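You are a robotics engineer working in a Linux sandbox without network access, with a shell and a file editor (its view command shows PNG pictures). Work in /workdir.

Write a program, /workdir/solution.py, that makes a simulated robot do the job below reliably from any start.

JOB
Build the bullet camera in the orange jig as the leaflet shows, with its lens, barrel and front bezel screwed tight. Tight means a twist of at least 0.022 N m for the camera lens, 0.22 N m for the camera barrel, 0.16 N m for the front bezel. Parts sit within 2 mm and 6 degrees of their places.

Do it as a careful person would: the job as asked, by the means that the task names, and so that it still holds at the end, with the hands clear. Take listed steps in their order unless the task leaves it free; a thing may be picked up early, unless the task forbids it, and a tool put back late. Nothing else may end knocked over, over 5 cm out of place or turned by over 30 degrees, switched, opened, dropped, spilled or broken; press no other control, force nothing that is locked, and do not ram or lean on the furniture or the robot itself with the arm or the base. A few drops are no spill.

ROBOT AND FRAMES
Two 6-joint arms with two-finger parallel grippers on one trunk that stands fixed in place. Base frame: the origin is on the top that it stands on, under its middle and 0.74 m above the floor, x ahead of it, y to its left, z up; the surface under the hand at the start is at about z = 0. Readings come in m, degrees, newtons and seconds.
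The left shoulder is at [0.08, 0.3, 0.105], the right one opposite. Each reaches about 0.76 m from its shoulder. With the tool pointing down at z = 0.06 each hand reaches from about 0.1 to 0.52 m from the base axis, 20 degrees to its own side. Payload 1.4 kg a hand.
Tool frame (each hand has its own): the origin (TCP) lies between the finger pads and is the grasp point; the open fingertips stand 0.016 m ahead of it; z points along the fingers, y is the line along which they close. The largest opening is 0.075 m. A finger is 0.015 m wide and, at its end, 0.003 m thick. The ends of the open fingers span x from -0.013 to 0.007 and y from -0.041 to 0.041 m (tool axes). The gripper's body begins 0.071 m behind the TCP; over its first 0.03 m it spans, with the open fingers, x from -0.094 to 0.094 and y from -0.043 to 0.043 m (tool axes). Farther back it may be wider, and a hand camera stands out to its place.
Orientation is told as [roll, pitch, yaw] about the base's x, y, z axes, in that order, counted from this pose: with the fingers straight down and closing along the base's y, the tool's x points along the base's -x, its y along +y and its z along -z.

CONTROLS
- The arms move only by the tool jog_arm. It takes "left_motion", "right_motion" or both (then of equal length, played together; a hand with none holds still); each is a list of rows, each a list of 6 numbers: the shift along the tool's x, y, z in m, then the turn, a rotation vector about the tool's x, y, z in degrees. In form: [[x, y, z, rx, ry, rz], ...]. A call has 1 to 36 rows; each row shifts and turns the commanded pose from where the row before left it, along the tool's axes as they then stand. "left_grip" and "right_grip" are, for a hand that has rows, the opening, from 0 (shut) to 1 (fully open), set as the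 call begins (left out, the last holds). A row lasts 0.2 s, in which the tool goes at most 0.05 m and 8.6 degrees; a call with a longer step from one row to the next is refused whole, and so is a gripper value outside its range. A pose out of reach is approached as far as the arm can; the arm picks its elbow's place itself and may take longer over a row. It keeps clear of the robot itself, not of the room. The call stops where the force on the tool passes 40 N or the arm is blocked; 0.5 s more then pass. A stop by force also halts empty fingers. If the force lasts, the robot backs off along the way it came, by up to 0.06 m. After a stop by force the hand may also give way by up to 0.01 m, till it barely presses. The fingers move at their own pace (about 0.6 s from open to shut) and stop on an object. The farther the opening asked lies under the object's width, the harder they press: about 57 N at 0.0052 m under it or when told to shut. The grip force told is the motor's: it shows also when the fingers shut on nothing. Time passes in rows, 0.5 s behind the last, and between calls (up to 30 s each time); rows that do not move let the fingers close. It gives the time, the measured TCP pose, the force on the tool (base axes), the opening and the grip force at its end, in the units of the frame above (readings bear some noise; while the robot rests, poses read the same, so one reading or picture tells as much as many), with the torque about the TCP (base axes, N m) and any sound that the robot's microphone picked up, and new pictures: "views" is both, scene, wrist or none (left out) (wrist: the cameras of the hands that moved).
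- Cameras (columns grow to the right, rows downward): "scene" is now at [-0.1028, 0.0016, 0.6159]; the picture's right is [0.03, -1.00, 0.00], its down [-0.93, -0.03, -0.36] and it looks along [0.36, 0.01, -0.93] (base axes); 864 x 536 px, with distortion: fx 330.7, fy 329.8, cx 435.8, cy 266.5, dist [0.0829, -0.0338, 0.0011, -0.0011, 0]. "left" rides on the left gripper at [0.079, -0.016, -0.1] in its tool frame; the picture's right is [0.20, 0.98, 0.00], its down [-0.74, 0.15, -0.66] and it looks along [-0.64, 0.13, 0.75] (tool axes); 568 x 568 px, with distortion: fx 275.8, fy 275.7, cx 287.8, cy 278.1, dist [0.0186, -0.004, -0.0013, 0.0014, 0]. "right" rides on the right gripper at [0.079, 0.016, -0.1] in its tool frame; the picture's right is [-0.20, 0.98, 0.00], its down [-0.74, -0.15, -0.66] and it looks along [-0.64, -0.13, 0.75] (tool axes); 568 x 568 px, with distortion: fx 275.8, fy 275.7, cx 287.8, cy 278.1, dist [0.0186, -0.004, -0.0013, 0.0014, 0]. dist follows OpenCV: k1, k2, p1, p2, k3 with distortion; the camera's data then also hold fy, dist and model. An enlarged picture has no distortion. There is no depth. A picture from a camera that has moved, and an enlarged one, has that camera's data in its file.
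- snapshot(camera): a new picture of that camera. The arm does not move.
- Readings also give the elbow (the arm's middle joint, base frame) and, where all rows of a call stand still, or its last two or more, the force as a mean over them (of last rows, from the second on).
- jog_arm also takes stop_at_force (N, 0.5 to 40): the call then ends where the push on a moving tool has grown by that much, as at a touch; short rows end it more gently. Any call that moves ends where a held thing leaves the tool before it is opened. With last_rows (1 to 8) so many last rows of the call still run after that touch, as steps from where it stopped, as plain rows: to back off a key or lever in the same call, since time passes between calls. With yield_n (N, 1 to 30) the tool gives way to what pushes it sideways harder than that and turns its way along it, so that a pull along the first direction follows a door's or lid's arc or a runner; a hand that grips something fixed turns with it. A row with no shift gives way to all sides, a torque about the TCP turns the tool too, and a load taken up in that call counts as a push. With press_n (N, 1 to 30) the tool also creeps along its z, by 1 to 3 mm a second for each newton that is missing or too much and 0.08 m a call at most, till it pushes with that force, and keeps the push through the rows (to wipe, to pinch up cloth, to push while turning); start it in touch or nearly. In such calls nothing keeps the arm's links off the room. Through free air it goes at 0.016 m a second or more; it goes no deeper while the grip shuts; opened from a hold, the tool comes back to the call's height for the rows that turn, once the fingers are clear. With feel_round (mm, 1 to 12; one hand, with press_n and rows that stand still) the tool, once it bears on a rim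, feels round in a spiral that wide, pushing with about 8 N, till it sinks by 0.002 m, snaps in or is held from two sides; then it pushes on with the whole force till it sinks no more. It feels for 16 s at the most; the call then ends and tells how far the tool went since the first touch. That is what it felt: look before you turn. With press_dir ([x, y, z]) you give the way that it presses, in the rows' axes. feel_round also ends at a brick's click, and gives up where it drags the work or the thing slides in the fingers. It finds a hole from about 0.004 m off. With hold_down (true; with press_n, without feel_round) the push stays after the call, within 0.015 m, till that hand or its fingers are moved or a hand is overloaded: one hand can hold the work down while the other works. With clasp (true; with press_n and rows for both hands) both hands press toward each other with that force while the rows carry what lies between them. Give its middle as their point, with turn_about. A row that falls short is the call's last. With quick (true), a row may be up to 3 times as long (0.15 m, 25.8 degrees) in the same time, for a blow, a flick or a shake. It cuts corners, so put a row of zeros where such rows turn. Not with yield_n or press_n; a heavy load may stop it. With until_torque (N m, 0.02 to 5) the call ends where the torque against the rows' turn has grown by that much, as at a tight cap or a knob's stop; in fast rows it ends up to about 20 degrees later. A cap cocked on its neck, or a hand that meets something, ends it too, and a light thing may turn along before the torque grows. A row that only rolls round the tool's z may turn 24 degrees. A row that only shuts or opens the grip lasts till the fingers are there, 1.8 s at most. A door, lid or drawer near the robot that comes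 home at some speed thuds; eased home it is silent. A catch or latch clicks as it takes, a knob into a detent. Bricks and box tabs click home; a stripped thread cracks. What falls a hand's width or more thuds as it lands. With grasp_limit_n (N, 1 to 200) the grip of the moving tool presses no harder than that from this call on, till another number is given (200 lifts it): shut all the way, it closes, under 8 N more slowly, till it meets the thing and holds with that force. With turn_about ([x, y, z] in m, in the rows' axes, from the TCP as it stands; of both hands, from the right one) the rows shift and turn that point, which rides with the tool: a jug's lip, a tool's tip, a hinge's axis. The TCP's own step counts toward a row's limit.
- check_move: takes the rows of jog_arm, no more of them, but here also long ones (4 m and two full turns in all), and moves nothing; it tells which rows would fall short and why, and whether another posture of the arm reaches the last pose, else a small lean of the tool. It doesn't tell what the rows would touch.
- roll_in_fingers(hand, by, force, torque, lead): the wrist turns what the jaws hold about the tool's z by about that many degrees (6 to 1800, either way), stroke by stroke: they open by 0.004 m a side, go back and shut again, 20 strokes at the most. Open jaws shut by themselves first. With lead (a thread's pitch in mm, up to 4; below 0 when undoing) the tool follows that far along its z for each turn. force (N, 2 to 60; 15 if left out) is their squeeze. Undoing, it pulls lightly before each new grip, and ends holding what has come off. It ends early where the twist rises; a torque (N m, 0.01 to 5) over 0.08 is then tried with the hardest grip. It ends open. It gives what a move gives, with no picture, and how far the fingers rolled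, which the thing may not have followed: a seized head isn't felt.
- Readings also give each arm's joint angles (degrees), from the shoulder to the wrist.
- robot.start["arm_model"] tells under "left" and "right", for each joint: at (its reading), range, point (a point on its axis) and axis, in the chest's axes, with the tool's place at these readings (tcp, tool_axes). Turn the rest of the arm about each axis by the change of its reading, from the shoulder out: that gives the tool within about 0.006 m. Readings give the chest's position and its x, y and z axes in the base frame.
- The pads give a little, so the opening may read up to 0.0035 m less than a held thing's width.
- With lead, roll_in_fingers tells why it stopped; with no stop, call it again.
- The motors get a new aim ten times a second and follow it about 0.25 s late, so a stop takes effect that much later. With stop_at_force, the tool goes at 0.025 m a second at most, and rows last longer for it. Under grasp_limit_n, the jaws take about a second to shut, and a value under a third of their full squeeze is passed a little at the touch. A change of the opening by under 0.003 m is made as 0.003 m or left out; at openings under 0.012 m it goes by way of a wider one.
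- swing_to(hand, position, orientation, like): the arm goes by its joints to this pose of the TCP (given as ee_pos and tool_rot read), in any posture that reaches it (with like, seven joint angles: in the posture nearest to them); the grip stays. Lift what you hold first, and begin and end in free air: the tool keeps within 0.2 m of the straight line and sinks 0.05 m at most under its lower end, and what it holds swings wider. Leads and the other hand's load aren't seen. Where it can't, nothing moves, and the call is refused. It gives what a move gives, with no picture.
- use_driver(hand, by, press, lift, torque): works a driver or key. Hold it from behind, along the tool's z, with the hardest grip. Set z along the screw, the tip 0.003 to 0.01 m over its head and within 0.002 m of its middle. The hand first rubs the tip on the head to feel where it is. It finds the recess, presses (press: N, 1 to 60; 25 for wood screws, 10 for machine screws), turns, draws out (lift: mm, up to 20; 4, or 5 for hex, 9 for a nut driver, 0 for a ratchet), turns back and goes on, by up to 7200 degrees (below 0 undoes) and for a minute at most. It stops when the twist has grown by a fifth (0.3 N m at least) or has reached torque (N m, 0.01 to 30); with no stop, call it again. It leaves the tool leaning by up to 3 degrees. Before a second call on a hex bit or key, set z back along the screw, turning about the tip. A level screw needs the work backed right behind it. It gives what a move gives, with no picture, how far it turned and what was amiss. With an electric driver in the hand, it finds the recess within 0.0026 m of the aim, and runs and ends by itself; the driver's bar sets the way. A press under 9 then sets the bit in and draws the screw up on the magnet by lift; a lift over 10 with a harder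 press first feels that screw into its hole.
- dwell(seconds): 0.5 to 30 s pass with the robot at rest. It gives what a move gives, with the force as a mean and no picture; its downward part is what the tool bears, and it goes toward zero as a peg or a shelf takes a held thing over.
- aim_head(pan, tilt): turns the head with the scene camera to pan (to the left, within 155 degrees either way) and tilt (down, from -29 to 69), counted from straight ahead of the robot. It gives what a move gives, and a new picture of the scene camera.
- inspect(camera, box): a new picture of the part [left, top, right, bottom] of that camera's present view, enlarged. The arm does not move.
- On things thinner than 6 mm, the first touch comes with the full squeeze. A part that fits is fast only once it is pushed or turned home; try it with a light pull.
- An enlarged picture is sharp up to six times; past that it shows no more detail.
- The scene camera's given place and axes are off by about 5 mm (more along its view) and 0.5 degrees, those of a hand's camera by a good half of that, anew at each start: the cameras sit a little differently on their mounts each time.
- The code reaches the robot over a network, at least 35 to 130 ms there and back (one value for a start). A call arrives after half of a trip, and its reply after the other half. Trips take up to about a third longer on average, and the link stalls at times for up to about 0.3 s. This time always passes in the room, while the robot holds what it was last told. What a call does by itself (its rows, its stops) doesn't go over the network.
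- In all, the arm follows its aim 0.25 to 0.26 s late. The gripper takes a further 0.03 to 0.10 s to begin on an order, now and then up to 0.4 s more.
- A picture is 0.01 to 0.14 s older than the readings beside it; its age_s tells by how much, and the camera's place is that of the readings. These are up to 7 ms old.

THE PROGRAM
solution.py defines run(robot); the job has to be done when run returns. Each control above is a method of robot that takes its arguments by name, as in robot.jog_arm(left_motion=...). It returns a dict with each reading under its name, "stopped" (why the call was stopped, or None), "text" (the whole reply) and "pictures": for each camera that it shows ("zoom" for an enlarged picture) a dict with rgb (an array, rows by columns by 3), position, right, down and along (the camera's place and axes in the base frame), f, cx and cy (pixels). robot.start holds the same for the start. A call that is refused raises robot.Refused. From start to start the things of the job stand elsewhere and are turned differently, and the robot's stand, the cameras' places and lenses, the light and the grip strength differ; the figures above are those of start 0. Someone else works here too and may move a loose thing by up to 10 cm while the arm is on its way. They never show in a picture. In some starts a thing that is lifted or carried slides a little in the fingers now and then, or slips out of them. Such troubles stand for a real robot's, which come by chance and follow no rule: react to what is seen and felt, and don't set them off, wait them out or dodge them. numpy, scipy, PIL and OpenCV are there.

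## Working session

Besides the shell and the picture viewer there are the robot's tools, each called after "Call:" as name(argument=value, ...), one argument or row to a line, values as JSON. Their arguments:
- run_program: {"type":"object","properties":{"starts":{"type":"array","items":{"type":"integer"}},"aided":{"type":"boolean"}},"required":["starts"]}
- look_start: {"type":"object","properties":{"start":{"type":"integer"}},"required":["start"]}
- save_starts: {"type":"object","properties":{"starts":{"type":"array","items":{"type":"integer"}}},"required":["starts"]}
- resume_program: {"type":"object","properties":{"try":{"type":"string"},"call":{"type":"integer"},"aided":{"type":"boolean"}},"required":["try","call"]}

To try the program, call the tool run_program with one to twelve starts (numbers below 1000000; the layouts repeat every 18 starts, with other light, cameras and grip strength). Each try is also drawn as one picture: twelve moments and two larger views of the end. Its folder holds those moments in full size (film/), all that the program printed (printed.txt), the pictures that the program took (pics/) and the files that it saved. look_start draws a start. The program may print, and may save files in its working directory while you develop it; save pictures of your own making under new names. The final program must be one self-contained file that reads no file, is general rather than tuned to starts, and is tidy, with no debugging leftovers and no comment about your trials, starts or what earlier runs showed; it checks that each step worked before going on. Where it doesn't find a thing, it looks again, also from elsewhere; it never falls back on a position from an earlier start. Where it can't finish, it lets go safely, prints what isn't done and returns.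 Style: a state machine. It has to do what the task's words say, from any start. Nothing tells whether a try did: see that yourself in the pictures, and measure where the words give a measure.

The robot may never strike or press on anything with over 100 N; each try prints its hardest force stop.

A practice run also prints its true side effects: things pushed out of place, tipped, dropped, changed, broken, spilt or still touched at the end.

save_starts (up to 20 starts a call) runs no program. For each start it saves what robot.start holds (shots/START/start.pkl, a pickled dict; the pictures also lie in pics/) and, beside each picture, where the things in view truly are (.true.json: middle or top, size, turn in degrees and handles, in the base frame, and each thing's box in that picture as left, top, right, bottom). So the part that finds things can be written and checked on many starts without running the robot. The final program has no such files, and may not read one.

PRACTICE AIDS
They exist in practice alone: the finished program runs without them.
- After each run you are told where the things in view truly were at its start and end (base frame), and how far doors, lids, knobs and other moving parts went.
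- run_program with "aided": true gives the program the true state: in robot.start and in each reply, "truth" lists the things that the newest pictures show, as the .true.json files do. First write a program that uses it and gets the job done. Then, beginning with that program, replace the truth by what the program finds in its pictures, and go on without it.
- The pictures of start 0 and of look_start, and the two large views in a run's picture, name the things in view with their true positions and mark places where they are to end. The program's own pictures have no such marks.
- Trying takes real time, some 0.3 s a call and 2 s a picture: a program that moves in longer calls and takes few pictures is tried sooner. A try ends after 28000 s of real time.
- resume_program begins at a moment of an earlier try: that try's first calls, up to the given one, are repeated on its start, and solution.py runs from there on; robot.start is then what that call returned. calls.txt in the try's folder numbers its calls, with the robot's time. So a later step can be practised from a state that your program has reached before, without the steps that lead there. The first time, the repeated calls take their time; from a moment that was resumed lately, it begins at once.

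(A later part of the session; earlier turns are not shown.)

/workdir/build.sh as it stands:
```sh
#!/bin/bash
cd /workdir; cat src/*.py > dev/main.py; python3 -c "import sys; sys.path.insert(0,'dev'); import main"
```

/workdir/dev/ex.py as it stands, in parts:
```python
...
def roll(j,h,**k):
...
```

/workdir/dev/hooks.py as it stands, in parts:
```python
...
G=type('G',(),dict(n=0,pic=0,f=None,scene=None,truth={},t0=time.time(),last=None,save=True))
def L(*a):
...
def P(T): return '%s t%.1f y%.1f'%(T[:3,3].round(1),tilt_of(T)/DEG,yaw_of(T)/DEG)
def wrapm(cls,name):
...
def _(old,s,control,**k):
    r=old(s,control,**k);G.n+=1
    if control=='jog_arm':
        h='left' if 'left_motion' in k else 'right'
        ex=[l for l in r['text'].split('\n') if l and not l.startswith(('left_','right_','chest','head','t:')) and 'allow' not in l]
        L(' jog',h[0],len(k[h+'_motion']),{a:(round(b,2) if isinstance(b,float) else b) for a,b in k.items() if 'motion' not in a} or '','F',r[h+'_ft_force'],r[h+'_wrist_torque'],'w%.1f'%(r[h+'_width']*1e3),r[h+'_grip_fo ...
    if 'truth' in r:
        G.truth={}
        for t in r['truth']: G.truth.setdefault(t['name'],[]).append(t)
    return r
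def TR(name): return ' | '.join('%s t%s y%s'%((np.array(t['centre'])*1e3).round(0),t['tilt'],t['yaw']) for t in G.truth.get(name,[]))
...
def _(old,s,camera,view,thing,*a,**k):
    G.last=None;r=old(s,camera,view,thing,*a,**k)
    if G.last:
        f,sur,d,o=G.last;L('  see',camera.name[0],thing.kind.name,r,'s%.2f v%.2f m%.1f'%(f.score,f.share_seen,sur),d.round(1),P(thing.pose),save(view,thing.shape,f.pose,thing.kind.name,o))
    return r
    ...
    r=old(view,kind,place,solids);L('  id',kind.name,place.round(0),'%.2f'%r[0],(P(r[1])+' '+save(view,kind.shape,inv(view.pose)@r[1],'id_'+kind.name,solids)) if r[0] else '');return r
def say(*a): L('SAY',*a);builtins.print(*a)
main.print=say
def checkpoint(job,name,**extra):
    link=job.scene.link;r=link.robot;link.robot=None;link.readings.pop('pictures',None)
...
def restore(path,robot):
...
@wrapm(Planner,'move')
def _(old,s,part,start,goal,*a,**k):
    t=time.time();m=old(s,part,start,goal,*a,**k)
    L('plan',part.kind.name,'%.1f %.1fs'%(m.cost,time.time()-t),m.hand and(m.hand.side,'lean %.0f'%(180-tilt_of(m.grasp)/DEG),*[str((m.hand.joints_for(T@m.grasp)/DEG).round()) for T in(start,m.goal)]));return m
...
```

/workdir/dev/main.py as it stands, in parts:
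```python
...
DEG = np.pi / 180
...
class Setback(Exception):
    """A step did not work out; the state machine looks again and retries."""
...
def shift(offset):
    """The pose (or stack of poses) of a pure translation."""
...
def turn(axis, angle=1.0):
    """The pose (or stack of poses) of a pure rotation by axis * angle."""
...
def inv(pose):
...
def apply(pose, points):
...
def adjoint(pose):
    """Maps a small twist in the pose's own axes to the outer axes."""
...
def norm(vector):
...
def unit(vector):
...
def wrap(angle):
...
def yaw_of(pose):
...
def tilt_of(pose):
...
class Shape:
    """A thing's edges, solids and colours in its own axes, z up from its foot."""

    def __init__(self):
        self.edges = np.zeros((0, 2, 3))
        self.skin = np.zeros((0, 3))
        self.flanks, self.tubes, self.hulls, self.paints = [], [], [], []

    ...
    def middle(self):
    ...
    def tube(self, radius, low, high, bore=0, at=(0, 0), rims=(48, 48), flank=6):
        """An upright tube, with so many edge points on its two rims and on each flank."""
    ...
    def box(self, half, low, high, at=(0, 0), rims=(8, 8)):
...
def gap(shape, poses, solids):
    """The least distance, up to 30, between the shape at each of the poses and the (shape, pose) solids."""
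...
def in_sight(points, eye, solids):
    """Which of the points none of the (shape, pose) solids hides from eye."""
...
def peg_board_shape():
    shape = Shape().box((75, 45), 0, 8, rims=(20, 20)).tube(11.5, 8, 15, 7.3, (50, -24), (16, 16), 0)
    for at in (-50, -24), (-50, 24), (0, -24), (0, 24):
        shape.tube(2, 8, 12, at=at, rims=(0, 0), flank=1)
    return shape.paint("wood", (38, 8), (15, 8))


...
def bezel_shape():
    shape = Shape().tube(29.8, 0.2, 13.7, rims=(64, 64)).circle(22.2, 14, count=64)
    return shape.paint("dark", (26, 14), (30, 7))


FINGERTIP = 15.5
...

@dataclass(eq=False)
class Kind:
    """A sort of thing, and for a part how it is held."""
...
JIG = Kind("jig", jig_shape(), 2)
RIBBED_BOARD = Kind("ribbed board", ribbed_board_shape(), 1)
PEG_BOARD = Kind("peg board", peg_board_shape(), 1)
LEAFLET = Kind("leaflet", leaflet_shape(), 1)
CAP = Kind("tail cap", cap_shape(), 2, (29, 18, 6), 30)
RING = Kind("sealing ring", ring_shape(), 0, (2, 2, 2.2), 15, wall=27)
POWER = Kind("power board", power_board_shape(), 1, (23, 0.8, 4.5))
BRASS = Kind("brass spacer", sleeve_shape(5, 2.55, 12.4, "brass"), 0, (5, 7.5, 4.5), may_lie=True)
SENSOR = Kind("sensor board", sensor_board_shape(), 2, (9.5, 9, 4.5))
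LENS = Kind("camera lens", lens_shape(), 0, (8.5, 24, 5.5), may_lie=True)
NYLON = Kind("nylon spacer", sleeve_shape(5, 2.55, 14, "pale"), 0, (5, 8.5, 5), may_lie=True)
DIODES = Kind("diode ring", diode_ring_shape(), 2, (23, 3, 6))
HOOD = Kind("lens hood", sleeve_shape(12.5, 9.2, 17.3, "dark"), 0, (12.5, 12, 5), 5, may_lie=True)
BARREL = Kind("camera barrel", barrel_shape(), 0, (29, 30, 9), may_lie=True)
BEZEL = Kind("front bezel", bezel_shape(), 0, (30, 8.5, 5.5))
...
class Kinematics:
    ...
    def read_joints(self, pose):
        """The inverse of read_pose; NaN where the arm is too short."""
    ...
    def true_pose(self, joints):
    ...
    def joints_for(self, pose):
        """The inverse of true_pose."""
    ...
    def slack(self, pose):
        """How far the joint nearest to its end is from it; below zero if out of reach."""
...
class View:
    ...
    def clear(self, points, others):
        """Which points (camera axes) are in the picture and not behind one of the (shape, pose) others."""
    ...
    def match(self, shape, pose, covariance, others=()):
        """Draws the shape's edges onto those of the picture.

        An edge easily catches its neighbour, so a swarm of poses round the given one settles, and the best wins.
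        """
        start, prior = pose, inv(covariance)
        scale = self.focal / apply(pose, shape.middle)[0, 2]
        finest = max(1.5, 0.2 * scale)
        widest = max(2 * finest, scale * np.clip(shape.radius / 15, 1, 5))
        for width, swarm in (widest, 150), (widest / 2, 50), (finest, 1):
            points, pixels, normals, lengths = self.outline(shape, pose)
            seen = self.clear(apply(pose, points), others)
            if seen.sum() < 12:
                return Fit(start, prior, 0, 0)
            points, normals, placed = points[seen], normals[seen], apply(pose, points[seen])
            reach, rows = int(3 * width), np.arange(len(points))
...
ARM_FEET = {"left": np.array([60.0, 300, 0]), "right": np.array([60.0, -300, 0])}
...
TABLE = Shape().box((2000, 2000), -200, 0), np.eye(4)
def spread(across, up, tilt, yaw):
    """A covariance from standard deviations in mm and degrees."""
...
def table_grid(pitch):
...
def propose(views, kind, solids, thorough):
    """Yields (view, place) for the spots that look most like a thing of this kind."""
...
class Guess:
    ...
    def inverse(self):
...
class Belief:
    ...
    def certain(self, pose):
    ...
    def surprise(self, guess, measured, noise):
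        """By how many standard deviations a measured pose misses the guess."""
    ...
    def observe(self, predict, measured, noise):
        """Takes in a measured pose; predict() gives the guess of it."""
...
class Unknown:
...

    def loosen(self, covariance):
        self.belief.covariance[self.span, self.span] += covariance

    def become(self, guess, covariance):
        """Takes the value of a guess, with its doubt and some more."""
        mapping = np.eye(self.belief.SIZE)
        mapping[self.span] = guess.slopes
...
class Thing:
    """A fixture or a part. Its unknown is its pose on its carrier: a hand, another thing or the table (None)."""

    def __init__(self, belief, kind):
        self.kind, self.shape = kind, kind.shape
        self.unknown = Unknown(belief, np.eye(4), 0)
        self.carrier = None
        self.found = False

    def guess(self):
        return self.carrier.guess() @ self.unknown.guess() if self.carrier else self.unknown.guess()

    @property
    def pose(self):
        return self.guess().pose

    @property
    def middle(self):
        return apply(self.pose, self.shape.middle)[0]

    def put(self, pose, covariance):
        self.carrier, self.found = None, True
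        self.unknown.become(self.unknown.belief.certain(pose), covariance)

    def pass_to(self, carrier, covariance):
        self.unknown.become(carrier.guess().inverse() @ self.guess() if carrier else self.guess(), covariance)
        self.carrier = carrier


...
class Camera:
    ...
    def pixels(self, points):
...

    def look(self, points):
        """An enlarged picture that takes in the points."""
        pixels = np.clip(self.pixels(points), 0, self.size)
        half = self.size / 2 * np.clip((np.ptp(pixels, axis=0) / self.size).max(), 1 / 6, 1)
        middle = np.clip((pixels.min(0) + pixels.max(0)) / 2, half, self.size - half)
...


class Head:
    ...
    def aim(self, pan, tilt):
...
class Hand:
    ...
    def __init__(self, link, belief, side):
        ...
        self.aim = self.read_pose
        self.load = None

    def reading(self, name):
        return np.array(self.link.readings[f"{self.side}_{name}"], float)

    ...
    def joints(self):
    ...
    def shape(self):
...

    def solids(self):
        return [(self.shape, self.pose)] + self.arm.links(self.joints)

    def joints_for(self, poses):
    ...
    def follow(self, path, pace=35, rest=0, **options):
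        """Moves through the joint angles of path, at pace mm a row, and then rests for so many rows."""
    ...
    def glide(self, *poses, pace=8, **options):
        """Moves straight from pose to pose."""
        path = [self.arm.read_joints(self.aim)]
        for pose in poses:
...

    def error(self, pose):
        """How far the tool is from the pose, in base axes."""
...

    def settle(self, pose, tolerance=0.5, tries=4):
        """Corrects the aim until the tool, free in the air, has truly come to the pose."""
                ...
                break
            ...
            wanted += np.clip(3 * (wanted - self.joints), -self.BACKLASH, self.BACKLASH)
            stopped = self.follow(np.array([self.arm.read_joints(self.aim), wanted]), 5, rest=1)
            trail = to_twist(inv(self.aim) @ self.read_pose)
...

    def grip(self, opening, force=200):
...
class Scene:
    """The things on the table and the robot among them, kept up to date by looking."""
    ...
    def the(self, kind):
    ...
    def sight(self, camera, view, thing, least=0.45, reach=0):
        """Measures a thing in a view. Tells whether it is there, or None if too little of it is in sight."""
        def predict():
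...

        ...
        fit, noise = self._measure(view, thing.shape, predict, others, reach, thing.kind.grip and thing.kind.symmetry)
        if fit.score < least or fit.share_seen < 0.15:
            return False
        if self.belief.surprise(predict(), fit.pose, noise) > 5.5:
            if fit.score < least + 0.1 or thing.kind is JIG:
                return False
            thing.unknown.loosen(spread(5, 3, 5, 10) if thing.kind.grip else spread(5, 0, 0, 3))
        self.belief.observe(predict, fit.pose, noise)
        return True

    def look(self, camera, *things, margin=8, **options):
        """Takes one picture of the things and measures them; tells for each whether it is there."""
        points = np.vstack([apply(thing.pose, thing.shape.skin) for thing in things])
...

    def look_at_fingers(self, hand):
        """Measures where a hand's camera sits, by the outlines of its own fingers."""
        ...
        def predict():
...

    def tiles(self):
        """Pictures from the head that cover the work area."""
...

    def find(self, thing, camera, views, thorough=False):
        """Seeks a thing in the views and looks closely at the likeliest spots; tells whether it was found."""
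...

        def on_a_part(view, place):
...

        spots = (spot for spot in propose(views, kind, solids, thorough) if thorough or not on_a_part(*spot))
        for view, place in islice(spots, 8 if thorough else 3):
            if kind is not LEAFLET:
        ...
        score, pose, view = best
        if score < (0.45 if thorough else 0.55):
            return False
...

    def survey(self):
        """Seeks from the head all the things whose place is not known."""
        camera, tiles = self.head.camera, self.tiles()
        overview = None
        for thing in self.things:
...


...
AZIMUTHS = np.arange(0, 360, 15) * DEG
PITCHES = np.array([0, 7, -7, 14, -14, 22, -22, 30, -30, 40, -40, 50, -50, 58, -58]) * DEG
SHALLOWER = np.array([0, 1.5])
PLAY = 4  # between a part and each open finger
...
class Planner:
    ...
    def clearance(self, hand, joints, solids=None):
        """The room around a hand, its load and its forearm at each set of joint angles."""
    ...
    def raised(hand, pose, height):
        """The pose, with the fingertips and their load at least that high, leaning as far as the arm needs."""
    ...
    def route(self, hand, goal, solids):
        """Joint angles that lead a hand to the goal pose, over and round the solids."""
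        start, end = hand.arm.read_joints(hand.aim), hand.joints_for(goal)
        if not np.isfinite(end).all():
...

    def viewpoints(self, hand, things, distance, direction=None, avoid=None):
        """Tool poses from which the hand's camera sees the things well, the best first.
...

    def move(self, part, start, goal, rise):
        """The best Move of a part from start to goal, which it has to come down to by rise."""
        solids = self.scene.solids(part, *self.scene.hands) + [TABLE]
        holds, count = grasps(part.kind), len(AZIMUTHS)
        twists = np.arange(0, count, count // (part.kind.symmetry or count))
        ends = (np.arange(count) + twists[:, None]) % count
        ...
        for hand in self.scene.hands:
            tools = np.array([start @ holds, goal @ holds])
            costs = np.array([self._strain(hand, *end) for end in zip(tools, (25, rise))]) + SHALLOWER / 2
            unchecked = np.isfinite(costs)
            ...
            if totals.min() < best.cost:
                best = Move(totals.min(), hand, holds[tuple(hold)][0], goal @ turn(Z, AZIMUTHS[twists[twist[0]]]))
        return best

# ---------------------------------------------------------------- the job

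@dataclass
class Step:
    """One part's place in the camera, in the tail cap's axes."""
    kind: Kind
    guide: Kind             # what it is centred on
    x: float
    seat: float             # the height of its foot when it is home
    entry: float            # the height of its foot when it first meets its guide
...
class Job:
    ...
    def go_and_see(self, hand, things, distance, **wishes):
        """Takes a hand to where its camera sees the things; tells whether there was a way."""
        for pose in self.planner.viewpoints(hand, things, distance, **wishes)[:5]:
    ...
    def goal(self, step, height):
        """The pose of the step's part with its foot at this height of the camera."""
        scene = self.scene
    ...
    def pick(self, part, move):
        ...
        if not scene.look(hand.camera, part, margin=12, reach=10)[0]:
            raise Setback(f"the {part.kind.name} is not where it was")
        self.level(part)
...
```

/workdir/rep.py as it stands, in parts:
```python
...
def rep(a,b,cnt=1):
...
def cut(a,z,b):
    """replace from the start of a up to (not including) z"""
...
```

```bash
cd /workdir && cp -r src /tmp/src_old1 && cat > /tmp/e.py <<'EOF'
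from rep import *
# shapes
rep('''    def __init__(self):
        self.edges = np.zeros((0, 2, 3))''','''    def __init__(self, roughness=0.2):
        self.roughness = roughness
        self.edges = np.zeros((0, 2, 3))''')
rep("finest = max(1.5, 0.2 * scale)","finest = max(1.5, shape.roughness * scale)")
rep("shape = Shape().tube(29.8, 0.2, 13.7","shape = Shape(roughness=0.45).tube(29.8, 0.2, 13.7")
rep('''    for at in (-50, -24), (-50, 24), (0, -24), (0, 24):''','''    shape.tube(7.3, 8, 9, at=(50, -24), rims=(0, 0), flank=0)
    for at in (-50, -24), (-50, 24), (0, -24), (0, 24):''')
rep("(12.5, 12, 5), 5, may_lie","(12.5, 12, 5), 2, may_lie")
# hand
rep('''    def solids(self):
        return [(self.shape, self.pose)]''','''    def grips(self, part):
        """Whether the fingers stand as far apart as the part is wide."""
        radius = part.kind.grip[0]
        return abs(self.opening + 1.2 - 2 * radius) < min(radius, 3)

    def solids(self):
        return [(self.shape, self.pose)]''')
rep('''        self.load = None

    def reading''','''        self.load = None
        self.calibrated = False

    def reading''')
# scene
rep('''        if self.belief.surprise(predict(), fit.pose, noise) > 5.5:
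            if fit.score < least + 0.1 or thing.kind is JIG:
                return False
            thing.unknown.loosen(spread(5, 3, 5, 10) if thing.kind.grip else spread(5, 0, 0, 3))
        self.belief.observe(predict, fit.pose, noise)
        return True
''','''        surprise = self.belief.surprise(predict(), fit.pose, noise)
        if surprise < 5.5:
            noise *= max(1, surprise / 2.5) ** 2
        elif fit.score < least + 0.1 or thing.kind is JIG:
            return 0
        else:
            thing.loosen(spread(5, 3, 5, 10) if thing.kind.grip else spread(5, 0, 0, 3))
        self.belief.observe(predict, fit.pose, noise)
        return fit.score
''')
rep('''        if fit.score < least or fit.share_seen < 0.15:
            return False''','''        if fit.score < least or fit.share_seen < 0.15:
            return 0''')
rep('''"""Measures a thing in a view. Tells whether it is there, or None if too little of it is in sight."""''',
    '''"""Measures a thing in a view. Gives its score: 0 if it is not there, None if it is out of sight."""''')
rep('''and measures them; tells for each whether it is there."""''','''and measures them; gives their scores."""''')
rep('''    def put(self, pose, covariance):''','''    def loosen(self, covariance):
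        """Allows for its having moved about its middle."""
        about_middle = adjoint(shift(self.shape.middle))
        self.unknown.loosen(about_middle @ covariance @ about_middle.T)

    def put(self, pose, covariance):''')
rep('''    def loosen(self, covariance):
        """Allows''','''    @property
    def top(self):
        return apply(self.pose, self.shape.skin)[:, 2].max()

    def loosen(self, covariance):
        """Allows''')
rep('''        self.found = False

    def guess''','''        self.found = False
        self.mistaken_at = []

    def guess''')
rep('''        spots = (spot for spot in propose(views, kind, solids, thorough) if thorough or not on_a_part(*spot))
''','''        spots = ((view, place) for view, place in propose(views, kind, solids, thorough)
                 if (thorough or not on_a_part(view, place))
                 and all(norm(place - wrong) > 8 for wrong in thing.mistaken_at))
''')
rep('''    def tiles(self):''','''    def examine(self, camera, part):
        """Looks closely at a loose part, and round it if it is not as expected; tells whether it was seen."""
        part.loosen(spread(2, 2, 1, 2))
        score = self.look(camera, part, margin=12, reach=10)[0] or 0
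        if score < 0.65:
            around = camera.look(part.middle + (part.shape.radius + 90) * np.array([X, -X, Y, -Y]))
            if not self.find(part, camera, [around], rival=score) and not score:
                return False
        self.rest(part)
        return True

    def rest(self, part):
        """Takes a part that seems to stand upright on the table or a fixture to do so."""
        fixtures = [(thing.shape, thing.pose) for thing in self.things if thing.found and not thing.kind.grip]
        upright = shift(part.middle) @ turn(Z, yaw_of(part.pose)) @ shift(-part.shape.middle)
        sole = apply(upright, part.shape.skin[part.shape.skin[:, 2] < 0.5]) * [1, 1, 0]
        levels = np.arange(20)
        carried = [shape.distance(apply(inv(pose) @ lift(levels - 0.5), sole)).min(1) < 0 for shape, pose in fixtures]
        sink = upright[2, 3] - np.max(levels * np.any(carried, axis=0))
        noise = spread(1000, 0.4 if abs(sink) < 3 else 1000, 0.15, 1000)
        if tilt_of(part.pose) < 5 * DEG and self.belief.surprise(part.guess(), upright, noise) < 4:
            self.belief.observe(part.guess, lift(-sink) @ upright, noise)

    def take_in_hand(self, hand, part):
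        """Takes in that the pads hold a part by its middle, with its axis in their plane."""
        part.pass_to(hand, spread(0.7, 0.4, 1, 1))
        hand.load = part
        if not part.kind.wall:
            held = part.unknown.value @ lift(part.kind.grip[1])
            point = self.belief.certain(inv(part.unknown.value) @ shift(held[:3, 3]))
            centred = shift(held[:3, 3] * [1, 0, 1]) @ turn(np.cross(held[:3, 2], -held[1, 2] * Y))
            across = np.r_[0, 0, 0, np.cross(held[:3, 2], Y)]
            sure = np.diag([1e-4, 1 / 0.2 ** 2, 1e-4, 1, 1, 1]) + np.outer(across, across) / (0.7 * DEG) ** 2
            self.belief.observe(lambda: part.unknown.guess() @ point, centred, inv(sure))

    def tiles(self):''')
rep("def find(self, thing, camera, views, thorough=False):","def find(self, thing, camera, views, thorough=False, rival=0):")
rep("if score < (0.45 if thorough else 0.55):","if score < max(0.45 if thorough else 0.55, rival + 0.03):")
rep('''        """Seeks from the head all the things whose place is not known."""
        camera, tiles = self.head.camera, self.tiles()
''','''        """Checks from the head that the loose things are where they were, and seeks those that aren't."""
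        camera, tiles = self.head.camera, self.tiles()
        for thing in self.things:
            if thing.found and not thing.carrier and thing.kind not in (JIG, LEAFLET):
                thing.found = self.look(camera, thing)[0] != 0
''')
# planner
cut("SHALLOWER = ","@dataclass\nclass Move",'''OFFSETS = np.array([[0, 0, 0], [0, 0, -1.5], [0, 0, -3], [0, 0, -4.5], [-2.5, 0, 0], [3.5, 0, 0]])
PLAY = 4  # between a part and each open finger


@cache
def grasps(kind):
    """The tool poses, in a part's axes, that hold it: by azimuth, pitch and offset."""
    _, height, past = kind.grip
    return (turn(Z, AZIMUTHS)[:, None, None] @ shift([0, kind.wall, height]) @ turn(Y, np.pi + PITCHES)[:, None]
            @ shift(OFFSETS + (past - FINGERTIP) * Z))


@cache
def weakness(kind):
    """What speaks against each pitch and offset because little of the pads bears on the part."""
    x, z = (axis.ravel() for axis in np.meshgrid(np.arange(-17, 7, 0.5), np.arange(0, FINGERTIP, 0.25)))
    inside = np.clip(np.min([FINGERTIP - z, 7 - x, 0.75 * (x + 17.6) - 0.66 * z], axis=0) / 3, 0, 1)
    pad = np.c_[x, np.full(x.size, kind.grip[0] - 0.7), z]
    contact = (kind.shape.distance(apply(grasps(kind)[0], pad)) < 0) @ inside
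    share = np.minimum(contact / contact[0, 0], 1)
    return np.where(share > 0.3, 3 * (1 - share) + norm(OFFSETS) / 3, np.inf)


''')
rep("zip(tools, (25, rise))]) + SHALLOWER / 2","zip(tools, (25, rise))]) + weakness(part.kind) / 2")
rep('''    def move(self, part, start, goal, rise):
        """The best Move of a part from start to goal, which it has to come down to by rise."""
''','''    def can_place(self, hand, tool, rise):
        """Whether a hand has the reach and the room to bring its load down to this tool pose."""
        solids = self.scene.solids(hand.load, *self.scene.hands) + [TABLE]
        return hand.arm.slack(lift([0, rise]) @ tool).min() > -0.5 * DEG and gap(hand.shape, tool, solids) > -1

    def move(self, part, goal, rise, any_turn=False):
        """The best Move of a part to the goal, which it has to come down to by rise."""
''')
rep("twists = np.arange(0, count, count // (part.kind.symmetry or count))","twists = np.arange(0, count, 1 if any_turn else count // (part.kind.symmetry or count))")
rep("tools = np.array([start @ holds, goal @ holds])","tools = np.array([part.pose @ holds, goal @ holds])")
rep('''goal @ turn(Z, AZIMUTHS[twists[twist[0]]]))
        return best
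''','''goal @ turn(Z, AZIMUTHS[twists[twist[0]]]))
        return best

    def free_spots(self, part):
        """Poses on the bare table with room for a part and a hand, the handiest first."""
        spots = table_grid(15)
        reach = np.min([abs(norm(spots - foot) - 280) for foot in ARM_FEET.values()], axis=0)
        space = Shape().tube(part.shape.radius + 25, 0, 120, rims=(0, 0))
        room = gap(space, shift(spots), self.scene.solids(part, *self.scene.hands))
        cost = norm(spots - part.middle) + 2 * reach + abs(spots[:, 1]) - 8 * room
        return shift(spots[np.argsort(np.where(room > 0, cost, np.inf))[:40:5]])
''')
EOF
python3 /tmp/e.py && cat > src/j_job.py <<'EOF'


class Pilot(Planner):
    """Takes the hands through the air."""
    PARKED = np.array([75, -10, 105, 82, 0, 0]) * DEG

    def other(self, hand):
        return next(other for other in self.scene.hands if other is not hand)

    def parked(self, hand):
        return self.PARKED * [hand.outward, 1, 1, 1, 1, 1]

    def park(self, hand):
        goal = hand.arm.true_pose(self.parked(hand))
        if norm(hand.error(goal)) > 10:
            hand.follow(self.route(hand, goal, self.scene.solids(hand, hand.load) + [TABLE]))

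    def travel(self, hand, goal):
        """Takes a hand to a pose, after sending the other one out of its way."""
        other = self.other(hand)
        for _ in range(3):
            path = self.route(hand, goal, self.scene.solids(hand, other, hand.load) + [TABLE])
            if self.clearance(hand, path, other.solids()).min() < 25:
                if other.load:
                    path = self.route(hand, goal, self.scene.solids(hand) + [TABLE])
                else:
                    self.park(other)
            stopped = hand.follow(path, rest=2)
            if stopped != hand.SHORT:
                break
        hand.expect_no(stopped)

    def go_and_see(self, hand, things, distance, **wishes):
        """Takes a hand to where its camera sees the things; tells whether there was a way."""
        for pose in self.viewpoints(hand, things, distance, **wishes)[:5]:
            with suppress(NoWay):
                if norm(hand.error(pose)) > 1:
                    self.travel(hand, pose)
                return True
        return False

    def withdraw(self, hand, height):
        """Takes a hand straight up, till it is clear of this height."""
        tool = hand.pose
        rise = self.raised(hand, tool, height)[2, 3] - tool[2, 3]
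        steps = lift(np.linspace(0, rise, 2 + int(rise / 10))[1:])
        return hand.glide(*(self.raised(hand, step @ tool, -np.inf) for step in steps), pace=7, rest=2)

    def scout(self, thing):
        """Seeks a thing with the hands' cameras, first where the head can't see; tells whether it was found."""
        scene = self.scene
        solids = scene.solids(thing)
        spots = table_grid(15) + 8 * Z
        spots = spots[np.min([shape.distance(apply(inv(pose), spots)) for shape, pose in solids], axis=0) > 4]
        plain = in_sight(spots, scene.head.pose[:3, 3], solids)
        spots = spots[np.argsort(norm(spots - thing.middle) + 200 * plain)]
        for _ in range(12):
            spot = spots[0]
            hand = min(scene.hands, key=lambda hand: norm(spot - hand.arm.foot))
            thing.unknown.value[:] = shift(spot)
            unseen = norm(spots - spot) > 40
            if self.go_and_see(hand, [thing], 260):
                view = hand.camera.look(spot + 110 * np.array([X, -X, Y, -Y]))
                if scene.find(thing, hand.camera, [view], thorough=True, rival=0.5):
                    return True
                unseen &= ~view.clear(apply(inv(view.pose), spots), scene.solids(thing))
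            spots = spots[unseen]
            if not len(spots):
                break
        return False


# ---------------------------------------------------------------- the job

@dataclass
class Thread:
    pitch: float
    squeeze: float  # newtons with which it is run down, so that the fingers slip when it is home
    torque: float   # N m to which it is tightened: what is asked, and a margin for the wrist's friction
    TURNS = 3


@dataclass
class Step:
    """One part's place in the camera, with the heights of its foot in the tail cap's axes."""
    kind: Kind
    guides: tuple           # what is looked at to put it there; it is centred on the first
    entry: float            # where it first meets what is there
    release: float          # where the fingers let go
    seat: float             # where it is home
    x: float = 0
    thread: Thread = None


STEPS = (Step(CAP, (JIG,), 8, 0, 0),
         Step(RING, (CAP,), 39, 36.2, 23.2),
         Step(POWER, (CAP,), 77, 40, 39),
         Step(BRASS, (CAP, POWER), 77, 40.6, 40.6, x=-17),
         Step(BRASS, (CAP, POWER), 77, 40.6, 40.6, x=17),
         Step(SENSOR, (CAP, POWER), 77, 53, 53),
         Step(LENS, (SENSOR,), 66.6, 63.2, 60.2, thread=Thread(1, 12, 0.08)),
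         Step(NYLON, (SENSOR,), 77, 63.5, 54.5, x=-17),
         Step(NYLON, (SENSOR,), 77, 63.5, 54.5, x=17),
         Step(DIODES, (SENSOR, LENS), 90, 68.3, 68.3),
         Step(HOOD, (LENS, DIODES), 90, 74, 74),
         Step(BARREL, (DIODES, CAP), 92, 31.2, 26.7, thread=Thread(1.5, 5, 0.45)),
         Step(BEZEL, (BARREL,), 92, 89.4, 84.9, thread=Thread(1.5, 5, 0.33)))
POCKET_FLOOR = 10
BUILDING_SPACE = Shape().box((18, 13), 10, 22).tube(31, 21.5, 110).tube(15, 21.5, 110)


class Job:
    """The state machine. Each state is a method that gives the next state, or None at the end."""
    SETBACKS_A_STEP = 9

    def __init__(self, robot):
        self.scene = Scene(robot)
        self.pilot = Pilot(self.scene)
        self.fitted = []
        self.setbacks = 0
        self.part = self.move = None
        self.hand = self.scene.hands[0]
        self.making_room = False

    def run(self):
        state = self.begin
        while state:
            try:
                state = state()
            except Setback as setback:
                print(f"Setback: {setback}.")
                self.setbacks += 1
                state = self.recover if self.setbacks <= self.SETBACKS_A_STEP else self.finish

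    # ------------------------------------------------------------ what the states share

    @property
    def step(self):
        return STEPS[len(self.fitted)]

    @property
    def guides(self):
        return [self.scene.the(kind) for kind in self.step.guides]

    @property
    def loose(self):
        return [thing for thing in self.scene.things if thing.kind.grip and thing not in self.fitted]

    def goal(self, height):
        """The pose of the step's part with its foot at this height of the camera."""
        if self.step.kind is CAP:
            return self.scene.the(JIG).pose @ lift(POCKET_FLOOR + height)
        base = self.scene.the(CAP).pose
        base = base @ turn(Z, 0 if base[0, 1] > 0 else np.pi)
        centre = apply(inv(base), self.guides[0].middle)[0]
        return base @ shift([centre[0] + self.step.x, centre[1], height])

    def holding(self, goal):
        """The tool pose that puts the held part at the goal, in the turn nearest to its present one."""
        twist, symmetry = yaw_of(inv(goal) @ self.part.pose), self.part.kind.symmetry
        if symmetry:
            twist = np.round(twist * symmetry / (2 * np.pi)) * 2 * np.pi / symmetry
        return goal @ turn(Z, twist) @ inv(self.part.unknown.value)

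    def sits_at(self, lowest, highest):
        """Whether the part sits straight in its place, with its foot between these heights."""
        miss = inv(self.goal(0)) @ self.part.pose
        return lowest - 3 < miss[2, 3] < highest + 1.6 and norm(miss[:2, 3]) < 3 and tilt_of(miss) < 5 * DEG

    def sits(self):
        return self.sits_at(self.step.seat, self.step.release if self.step.thread else self.step.seat)

    def allow_for_play(self):
        """Allows for the tail cap having shifted in its pocket."""
        if self.fitted:
            self.fitted[0].unknown.loosen(spread(0.7, 0.05, 0.1, 1))

    def look_at_work(self, least=0.35):
        """Measures the part and its guides with both hands' cameras; tells whether the part was seen."""
        hands = self.hand, self.pilot.other(self.hand)
        cameras = [hand.camera if hand.camera.faces(self.part.middle) else self.scene.head.camera for hand in hands]
        return any([self.scene.look(camera, *self.guides, self.part, least=least)[-1] for camera in cameras])

    def open_fingers(self):
        self.hand.grip(2 * (self.part.kind.grip[0] + PLAY))

    def lower(self, tool):
        """Lowers the hand in short steps to the tool pose; gives how far above it the hand was held up."""
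        hand = self.hand
        heights = np.linspace(hand.error(tool)[2], 0, 2 + int(abs(hand.error(tool)[2]) / 3.5))
        for height in heights[1:]:
            before = hand.error(tool)[2]
            stopped = hand.glide(lift(height) @ tool, pace=1.8, rest=1)
            above = hand.error(tool)[2]
            if stopped or above > max(height + 3, before - 1.5):
                break
        return hand.error(tool)[2]

    def plan(self):
        """The move that takes the part to its place, or out of the way."""
        step, pilot = self.step, self.pilot
        if self.making_room:
            moves = (pilot.move(self.part, spot, 10, any_turn=True) for spot in pilot.free_spots(self.part))
        else:
            moves = [pilot.move(self.part, self.goal(step.release), step.entry + 5 - step.release)]
        return next((move for move in moves if move.hand), None)

    # ------------------------------------------------------------ getting ready

    def begin(self):
        for hand in self.scene.hands:
            hand.follow(np.array([hand.joints, self.pilot.parked(hand)]))
        self.scene.head.aim(0, 58)
        self.scene.survey()
        return self.choose

    def calibrate(self):
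        """Shows a hand's camera the fixtures from several sides, which reveals the arm's errors."""
        scene, hand = self.scene, self.hand
        jig = scene.the(JIG)
        boards = [scene.the(kind) for kind in (RIBBED_BOARD, PEG_BOARD) if scene.the(kind).found]
        board = min(boards or [jig], key=lambda thing: norm(thing.middle - hand.arm.foot))
        fingers = sightings = 0
        hand.grip(50)
        for thing, distance, swing in (jig, 270, 0), (board, 250, -50), (board, 230, 50), (jig, 210, 70), (jig, 210, -70):
            direction = apply(turn(Z, swing * DEG), unit(hand.arm.foot - thing.middle))[0] + 2 * Z
            if self.pilot.go_and_see(hand, [thing], distance, direction=direction):
                fingers += fingers < 2 and scene.look_at_fingers(hand)
                doubt = scene.belief.doubt(hand.camera.guess().inverse() @ thing.guess())
                sightings += bool(scene.look(hand.camera, thing, margin=8 + 2 * np.sqrt(np.trace(doubt[:3, :3])))[0])
        self.pilot.park(hand)
        if sightings < 3 or not fingers:
            raise Setback(f"the {hand.side} arm could not be calibrated")
        hand.calibrated = True
        return self.choose

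    def choose(self):
        """Decides what is to be done next."""
        scene = self.scene
        if len(self.fitted) == len(STEPS):
            return self.finish
        self.part = scene.the(JIG)
        if not self.part.found:
            return self.search
        for self.hand in scene.hands:
            if not self.hand.calibrated:
                return self.calibrate
        site = [(BUILDING_SPACE, self.part.pose)]
        self.part = min((part for part in self.loose if part.kind is self.step.kind),
                        key=lambda part: (not part.found, norm(part.middle - self.goal(0)[:3, 3])))
        if not self.part.found:
            return self.search
        obstacles = [part for part in self.loose
                     if part.found and part is not self.part and gap(part.shape, part.pose, site) < 1]
        self.making_room = bool(obstacles)
        self.part = max(obstacles, key=lambda part: part.top, default=self.part)
        return self.approach

    def search(self):
        for hand in self.scene.hands:
            self.pilot.park(hand)
        self.scene.survey()
        if not self.part.found and not self.pilot.scout(self.part):
            self.part.mistaken_at.clear()
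            raise Setback(f"the {self.part.kind.name} was not found")
        return self.choose

    # ------------------------------------------------------------ fetching a part

    def approach(self):
        """Brings a hand over the part and looks at it closely."""
        part, before = self.part, self.part.pose
        self.move = self.plan()
        if not self.move and not self.making_room:
            self.making_room = True
            self.move = self.plan()
        if self.move:
            self.hand = self.move.hand
            self.pilot.travel(self.hand, self.pilot.raised(self.hand, part.pose @ self.move.grasp, part.top + 15))
            self.open_fingers()
        else:
            self.hand = min(self.scene.hands, key=lambda hand: norm(part.middle - hand.arm.foot))
            self.pilot.go_and_see(self.hand, [part], 180)
        if not self.scene.examine(self.hand.camera, part):
            part.lose()
            part.mistaken_at.append(part.middle)
            raise Setback(f"the {part.kind.name} is not where it was")
        if part.kind is self.step.kind and self.sits():
            return self.seated
        if norm(np.diff(apply(np.array([before, part.pose]), part.shape.skin), axis=0)).max() > 6:
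            raise Setback(f"the {part.kind.name} lies otherwise than it seemed to")
        if not self.move:
            raise Setback(f"there is no way to take the {part.kind.name}")
        return self.grasp

    def grasp(self):
        scene, hand, part = self.scene, self.hand, self.part
        hand.settle(self.pilot.raised(hand, part.pose @ self.move.grasp, part.top + 5), 1)
        if not scene.look(hand.camera, part)[0]:
            raise Setback(f"the {part.kind.name} has moved")
        tool = part.pose @ self.move.grasp
        hand.glide(lift(min(15, hand.error(tool)[2])) @ tool, pace=5)
        if self.lower(tool) > 3:
            raise Setback(f"the fingers did not get round the {part.kind.name}")
        hand.settle(tool, 0.7, 2)
        hand.grip(0, part.kind.squeeze)
        if not hand.grips(part):
            raise Setback(f"the fingers missed the {part.kind.name}")
        scene.take_in_hand(hand, part)
        return self.lift

    def lift(self):
        hand, part = self.hand, self.part
        rises = np.arange(22, 80, 5)
        free = gap(part.shape, lift(rises) @ part.pose, self.scene.solids(part, *self.scene.hands)) > 6
        hand.expect_no(self.pilot.withdraw(hand, part.pose[2, 3] + rises[free.argmax()]))
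        if not self.scene.look(hand.camera, part, least=0.35)[0] or not hand.grips(part):
            raise Setback(f"the {part.kind.name} is not in the fingers as it should be")
        return self.set_aside if self.making_room else self.carry

    def set_aside(self):
        """Stands the held part on the table."""
        hand, part, pilot = self.hand, self.part, self.pilot
        twists = turn(Z, yaw_of(part.pose) + np.array(sorted(wrap(AZIMUTHS), key=abs)))
        tools = (spot @ twist @ inv(part.unknown.value) for spot in pilot.free_spots(part) for twist in twists)
        tool = next((tool for tool in tools if hand.arm.slack(tool) > 3 * DEG and pilot.can_place(hand, lift(4) @ tool, 10)), None)
        if tool is None:
            raise Setback(f"there is no place to put the {part.kind.name} down")
        pilot.travel(hand, pilot.raised(hand, tool, 12))
        self.lower(pilot.raised(hand, tool, 0))
        self.open_fingers()
        hand.load = None
        part.pass_to(None, spread(1, 2, 2, 2))
        pilot.withdraw(hand, part.top + 15)
        if not self.scene.examine(hand.camera, part):
            part.lose()
        raise Setback(f"the {part.kind.name} had to be set aside")

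    # ------------------------------------------------------------ fitting a part

    def carry(self):
        """Brings the part over its place, and the other hand's camera beside it."""
        hand, part, step, pilot = self.hand, self.part, self.step, self.pilot
        tool = self.move.goal @ inv(part.unknown.value)
        if not pilot.can_place(hand, tool, step.entry + 3 - step.release):
            return self.set_aside
        pilot.travel(hand, pilot.raised(hand, tool, max(thing.top for thing in self.fitted + self.guides) + 8))
        self.scene.look(hand.camera, *self.guides, part, least=0.35)
        hand.expect_no(hand.glide(self.holding(self.goal(step.entry + 4)), pace=5))
        pilot.go_and_see(pilot.other(hand), [self.guides[0], part], 250,
                         avoid=hand.camera.guess().pose[:3, 3] - part.middle)
        return self.insert

    def insert(self):
        """Lowers the part to its place; where it is held up, it is lifted, measured and tried again."""
        hand, part, step = self.hand, self.part, self.step
        press = 1 if step.thread or step.release == step.seat else 0
        for attempt in range(5):
            aside = shift(apply(turn(Z, 2.4 * attempt), 0.7 * max(0, attempt - 1) * X)[0])
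            if not self.look_at_work():
                raise Setback(f"the {part.kind.name} is not seen in the fingers")
            hand.settle(aside @ self.holding(self.goal(step.entry + 1.5)), 0.8)
            self.scene.look(hand.camera, *self.guides, part, least=0.35)
            hand.settle(aside @ self.holding(self.goal(step.entry + 1.5)))
            if self.lower(aside @ self.holding(self.goal(step.release - press))) < 2 + press or not hand.grips(part):
                return self.let_go
            hand.glide(self.holding(self.goal(step.entry + 3)), pace=3, rest=1)
            self.allow_for_play()
            part.loosen(spread(0.3, 1, 2, 0.5))
        raise Setback(f"the {part.kind.name} does not go on")

    def let_go(self):
        hand, part, step = self.hand, self.part, self.step
        self.open_fingers()
        hand.load = None
        fall = 0 if step.thread else (inv(self.goal(step.seat)) @ part.pose)[2, 3]
        part.pass_to(self.fitted[0] if self.fitted else self.guides[0], spread(0.7, 2 + abs(fall) / 3, 1.5, 1.5))
        part.unknown.value[:] = lift(-fall) @ part.unknown.value
        return self.check

    def check(self):
        """Lifts the hand off, and makes sure that the part sits."""
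        self.allow_for_play()
        self.pilot.withdraw(self.hand, max(thing.top for thing in self.fitted + [self.part]) + 20)
        if not self.look_at_work(least=0.5) or not self.sits():
            raise Setback(f"the {self.part.kind.name} does not sit in its place")
        return self.seated

    def seated(self):
        if self.step.thread and not (self.part.tight and self.sits_at(self.step.seat, self.step.seat)):
            return self.reach_for_thread
        print(f"The {self.part.kind.name} is {'tight' if self.step.thread else 'in place'}.")
        self.fitted.append(self.part)
        self.setbacks = 0
        return self.choose

    # ------------------------------------------------------------ screwing

    def arc(self, hand):
        """The longest row of upright tool poses, clockwise round the part, that a hand can pass through."""
        part = self.part
        axis = shift(part.middle) @ shift(-self.goal(0)[:3, 3]) @ self.goal(-part.shape.middle[2])
        tools = axis @ grasps(part.kind)[0, 0, 0] @ turn(Z, np.arange(0, 360, 5) * DEG)
        free = hand.arm.slack(lift([[0], [4]]) @ tools).min(0) > DEG
        order = np.roll(np.arange(len(tools)), -free.argmin())
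        row = max(np.split(order, np.flatnonzero(~free[order])), key=len)[1:]
        return tools[row[max(0, len(row) - 41) // 2:][:41]]

    def reach_for_thread(self):
        """Puts the open fingers of the better placed hand round the part."""
        part, pilot = self.part, self.pilot
        self.hand = hand = max(self.scene.hands, key=lambda hand: len(self.arc(hand)) + 3 * (hand is self.hand))
        if len(self.arc(hand)) < 6:
            raise Setback(f"no hand can turn the {part.kind.name}")
        pilot.park(pilot.other(hand))
        pilot.travel(hand, pilot.raised(hand, max(self.arc(hand), key=hand.arm.slack), part.top + 12))
        self.open_fingers()
        if not self.scene.look(hand.camera, *self.guides, part)[-1] or not self.sits():
            raise Setback(f"the {part.kind.name} has left its place")
        tool = min(self.arc(hand), key=lambda tool: abs(yaw_of(inv(hand.pose) @ tool)))
        hand.settle(pilot.raised(hand, tool, part.top + 4), 1)
        hand.expect_no(hand.glide(pilot.raised(hand, lift(8) @ tool, 0), tool, pace=4, rest=1))
        part.tight, self.turned = False, 0
        return self.run_down

    def swing_back(self):
        """Turns the open hand back to the start of its arc, and gives the arc."""
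        hand, arc = self.hand, self.arc(self.hand)
        way = hand.joints_for(arc[::-1])
        way = way[way[:, 5] <= max(hand.joints[5], way[-1, 5])]
        hand.expect_no(hand.follow(np.vstack([hand.aimed_joints, way]), pace=8, rest=1))
        hand.settle(arc[0], 0.7, 2)
        return arc

    def grip_to_turn(self, force):
        self.hand.grip(0, force)
        if not self.hand.grips(self.part):
            raise Setback(f"the fingers missed the {self.part.kind.name}")

    def run_down(self):
        """One stroke with a light grip, which ends early if the thread gets stiff."""
        hand, part, thread = self.hand, self.part, self.step.thread
        arc = self.swing_back()
        self.grip_to_turn(thread.squeeze)
        way = hand.joints_for(lift(-np.linspace(0, 1.2, len(arc))) @ arc)
        stiff = hand.follow(np.vstack([hand.aimed_joints, way]), pace=8, rest=1, until_torque=min(0.08, thread.torque * 0.6))
        if not hand.grips(part):
            raise Setback(f"the {part.kind.name} has left the fingers")
        turns = (yaw_of(inv(arc[0]) @ hand.pose) + 0.1) % (2 * np.pi) / (2 * np.pi)
        self.turned += turns
        part.unknown.value[2, 3] = max(self.step.seat, part.unknown.value[2, 3] - thread.pitch * turns)
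        self.open_fingers()
        return self.tighten if stiff or self.turned > thread.TURNS + 0.2 else self.run_down

    def tighten(self):
        """Turns on in small steps with a firm grip, bearing down, till the wrist feels the torque twice."""
        hand, part, thread = self.hand, self.part, self.step.thread
        start = self.swing_back()[0]
        twists = []
        for angle in np.arange(1, 21) * 2 * DEG:
            if len(twists) == 3:
                self.grip_to_turn(30 if thread.torque > 0.2 else 20)
            hand.expect_no(hand.glide(lift(-1.5 * (len(twists) >= 3)) @ start @ turn(Z, angle), rest=2))
            twists.append(hand.reading("wrist_torque")[2])
            felt = np.array(twists[3:]) - np.mean(twists[:3])
            part.tight = len(felt) > 1 and felt[-2:].min() > thread.torque
            if part.tight or len(felt) > 6 and felt[-3:].mean() < 0.4 * thread.torque:
                break
        self.open_fingers()
        self.turned += 0.25
        if part.tight:
            part.loosen(spread(0.3, 1.5, 0.5, 0))
            return self.check
        if self.turned > 3 * thread.TURNS:
            raise Setback(f"the {part.kind.name} does not get tight")
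        return self.run_down

    # ------------------------------------------------------------ trouble, and the end

    def recover(self):
        """Sorts out what the hand holds, and takes up the work again."""
        hand, part = self.hand, self.part
        self.allow_for_play()
        if hand.load:
            hand.grip(0, part.kind.squeeze)
            at_work = self.fitted and norm((part.middle - self.goal(0)[:3, 3])[:2]) < 8
            if hand.grips(part):
                part.loosen(spread(1, 2, 4, 1))
                self.making_room |= self.setbacks % 3 == 0
                return self.lift
            if at_work and not self.making_room:
                return self.let_go
            hand.load = None
            part.lose()
        hand.grip(hand.opening + 2 * PLAY * (hand.reading("grip_force") > 1))
        self.pilot.withdraw(hand, 125)
        return self.choose

    def finish(self):
        """Puts down what is held, takes the hands clear and reports."""
        if self.hand.load:
            with suppress(Setback):
                self.pilot.withdraw(self.hand, 125)
                self.set_aside()
        for hand in self.hand, self.pilot.other(self.hand):
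            with suppress(Setback):
                hand.grip(hand.opening + 2 * PLAY)
                self.pilot.park(hand)
        undone = [step.kind.name for step in STEPS[len(self.fitted):]]
        print(f"Not done: {', '.join(undone)}." if undone else "The camera is built.")


def run(robot):
    Job(robot).run()
EOF
cat > /tmp/e.py <<'EOF'
from rep import *
rep('''    def put(self, pose, covariance):''','''    def lose(self):
        self.pass_to(None, 0)
        self.found = False

    def put(self, pose, covariance):''')
rep('''        self.found = False
        self.mistaken_at''','''        self.found = self.tight = False
        self.mistaken_at''')
rep('''    def look(self, points):
        """An enlarged''','''    def faces(self, point):
        pixel = self.pixels(point[None])[0]
        return (pixel > 20).all() and (pixel < self.size - 20).all()

    def look(self, points):
        """An enlarged''')
rep('''    @property
    def opening(self):''','''    @property
    def aimed_joints(self):
        return self.arm.read_joints(self.aim)

    @property
    def opening(self):''')
rep("path = [self.arm.read_joints(self.aim)]","path = [self.aimed_joints]")
rep("np.array([self.arm.read_joints(self.aim), wanted])","np.array([self.aimed_joints, wanted])")
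rep("hand.arm.read_joints(hand.aim), hand.joints_for(goal)","hand.aimed_joints, hand.joints_for(goal)")
rep('''    def error(self, pose):''','''    def expect_no(self, stop):
        if stop:
            raise Setback(f"the {self.side} arm was stopped: {stop}")

    def error(self, pose):''')
rep('''        self.making_room = False

    def run''','''        self.making_room = False
        self.turned = 0

    def run''')
EOF
python3 /tmp/e.py && ./build.sh
python3 - <<'EOF'
s=open('/workdir/dev/hooks.py').read()
s=s.replace('''def _(old,s,part,start,goal,*a,**k):
    t=time.time();m=old(s,part,start,goal,*a,**k)''','''def _(old,s,part,goal,*a,**k):
    t=time.time();m=old(s,part,goal,*a,**k);start=part.pose''')
s=s.replace("thing.kind.name,r,'s%.2f","thing.kind.name,'ok' if r else 'NO','s%.2f")
s+='''
STATES='begin calibrate choose search approach grasp lift set_aside carry insert let_go check seated reach_for_thread run_down tighten recover finish'.split()
def _st(name):
    old=getattr(Job,name)
    def f(s):
        if name in('choose','carry','insert','reach_for_thread','recover','grasp','check'):
            os.makedirs('ck',exist_ok=True);link=s.scene.link;r=link.robot;link.robot=None;link.readings.pop('pictures',None)
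            pickle.dump((s,name,G.n),open('ck/%d.pkl'%G.n,'wb'));link.robot=r
        p=s.part;extra=''
        if name in('seated',): extra=P(inv(s.goal(s.step.seat))@p.pose)
        L('==',name,len(s.fitted),p and p.kind.name,s.hand.side[0],'%.0fs'%(time.time()-G.t0),extra,TR(p.kind.name) if p and G.truth else '')
        return old(s)
    setattr(Job,name,f)
for n in STATES:
    if hasattr(Job,n): _st(n)
@wrapm(Job,'lower')
def _(old,s,tool,*a,**k):
    G.low=[];G.lowtool=tool;r=old(s,tool,*a,**k);L(' lower %.1f'%r,'errs',np.round(G.low,1));G.low=None;return r
G.low=None
@wrapm(Hand,'glide')
def _(old,s,*p,**k):
    r=old(s,*p,**k)
    if G.low is not None: G.low.append(s.error(p[-1])[2])
    return r
def go(robot,ck=None):
    if not ck: j=Job(robot)
    else:
        j,name=restore(glob.glob('/workdir/runs/%s*/ck/%s.pkl'%ck)[0],robot)
        for t in j.scene.things: t.unknown.belief=j.scene.belief
        Job.begin=getattr(Job,name)
    for c in [j.scene.head.camera]+[h.camera for h in j.scene.hands]: c.lens={k:v for k,v in c.lens.items() if k!='rgb'}
    j.run()
'''
s=s.replace("def say(*a): L('SAY',*a);builtins.print(*a)","def say(*a):\n    L('SAY',*a)\n    if not a[0].endswith(('in place.','is tight.')): builtins.print(a[0][:110])")
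open('/workdir/dev/hooks.py','w').write(s)
EOF
cat > full.sh <<'EOF'
#!/bin/bash
# full.sh [run call]: dev solution that runs the whole job, or from a checkpoint
cd /workdir; ./build.sh; a=""; [ -n "$1" ] && a=",('$1',$2)"
cat > solution.py <<EOT
import sys; sys.path.insert(0,'/workdir/dev')
from hooks import *
@guarded
def run(robot): go(robot$a)
EOT
EOF
chmod +x full.sh; ./full.sh
```

```text
(no output)
```

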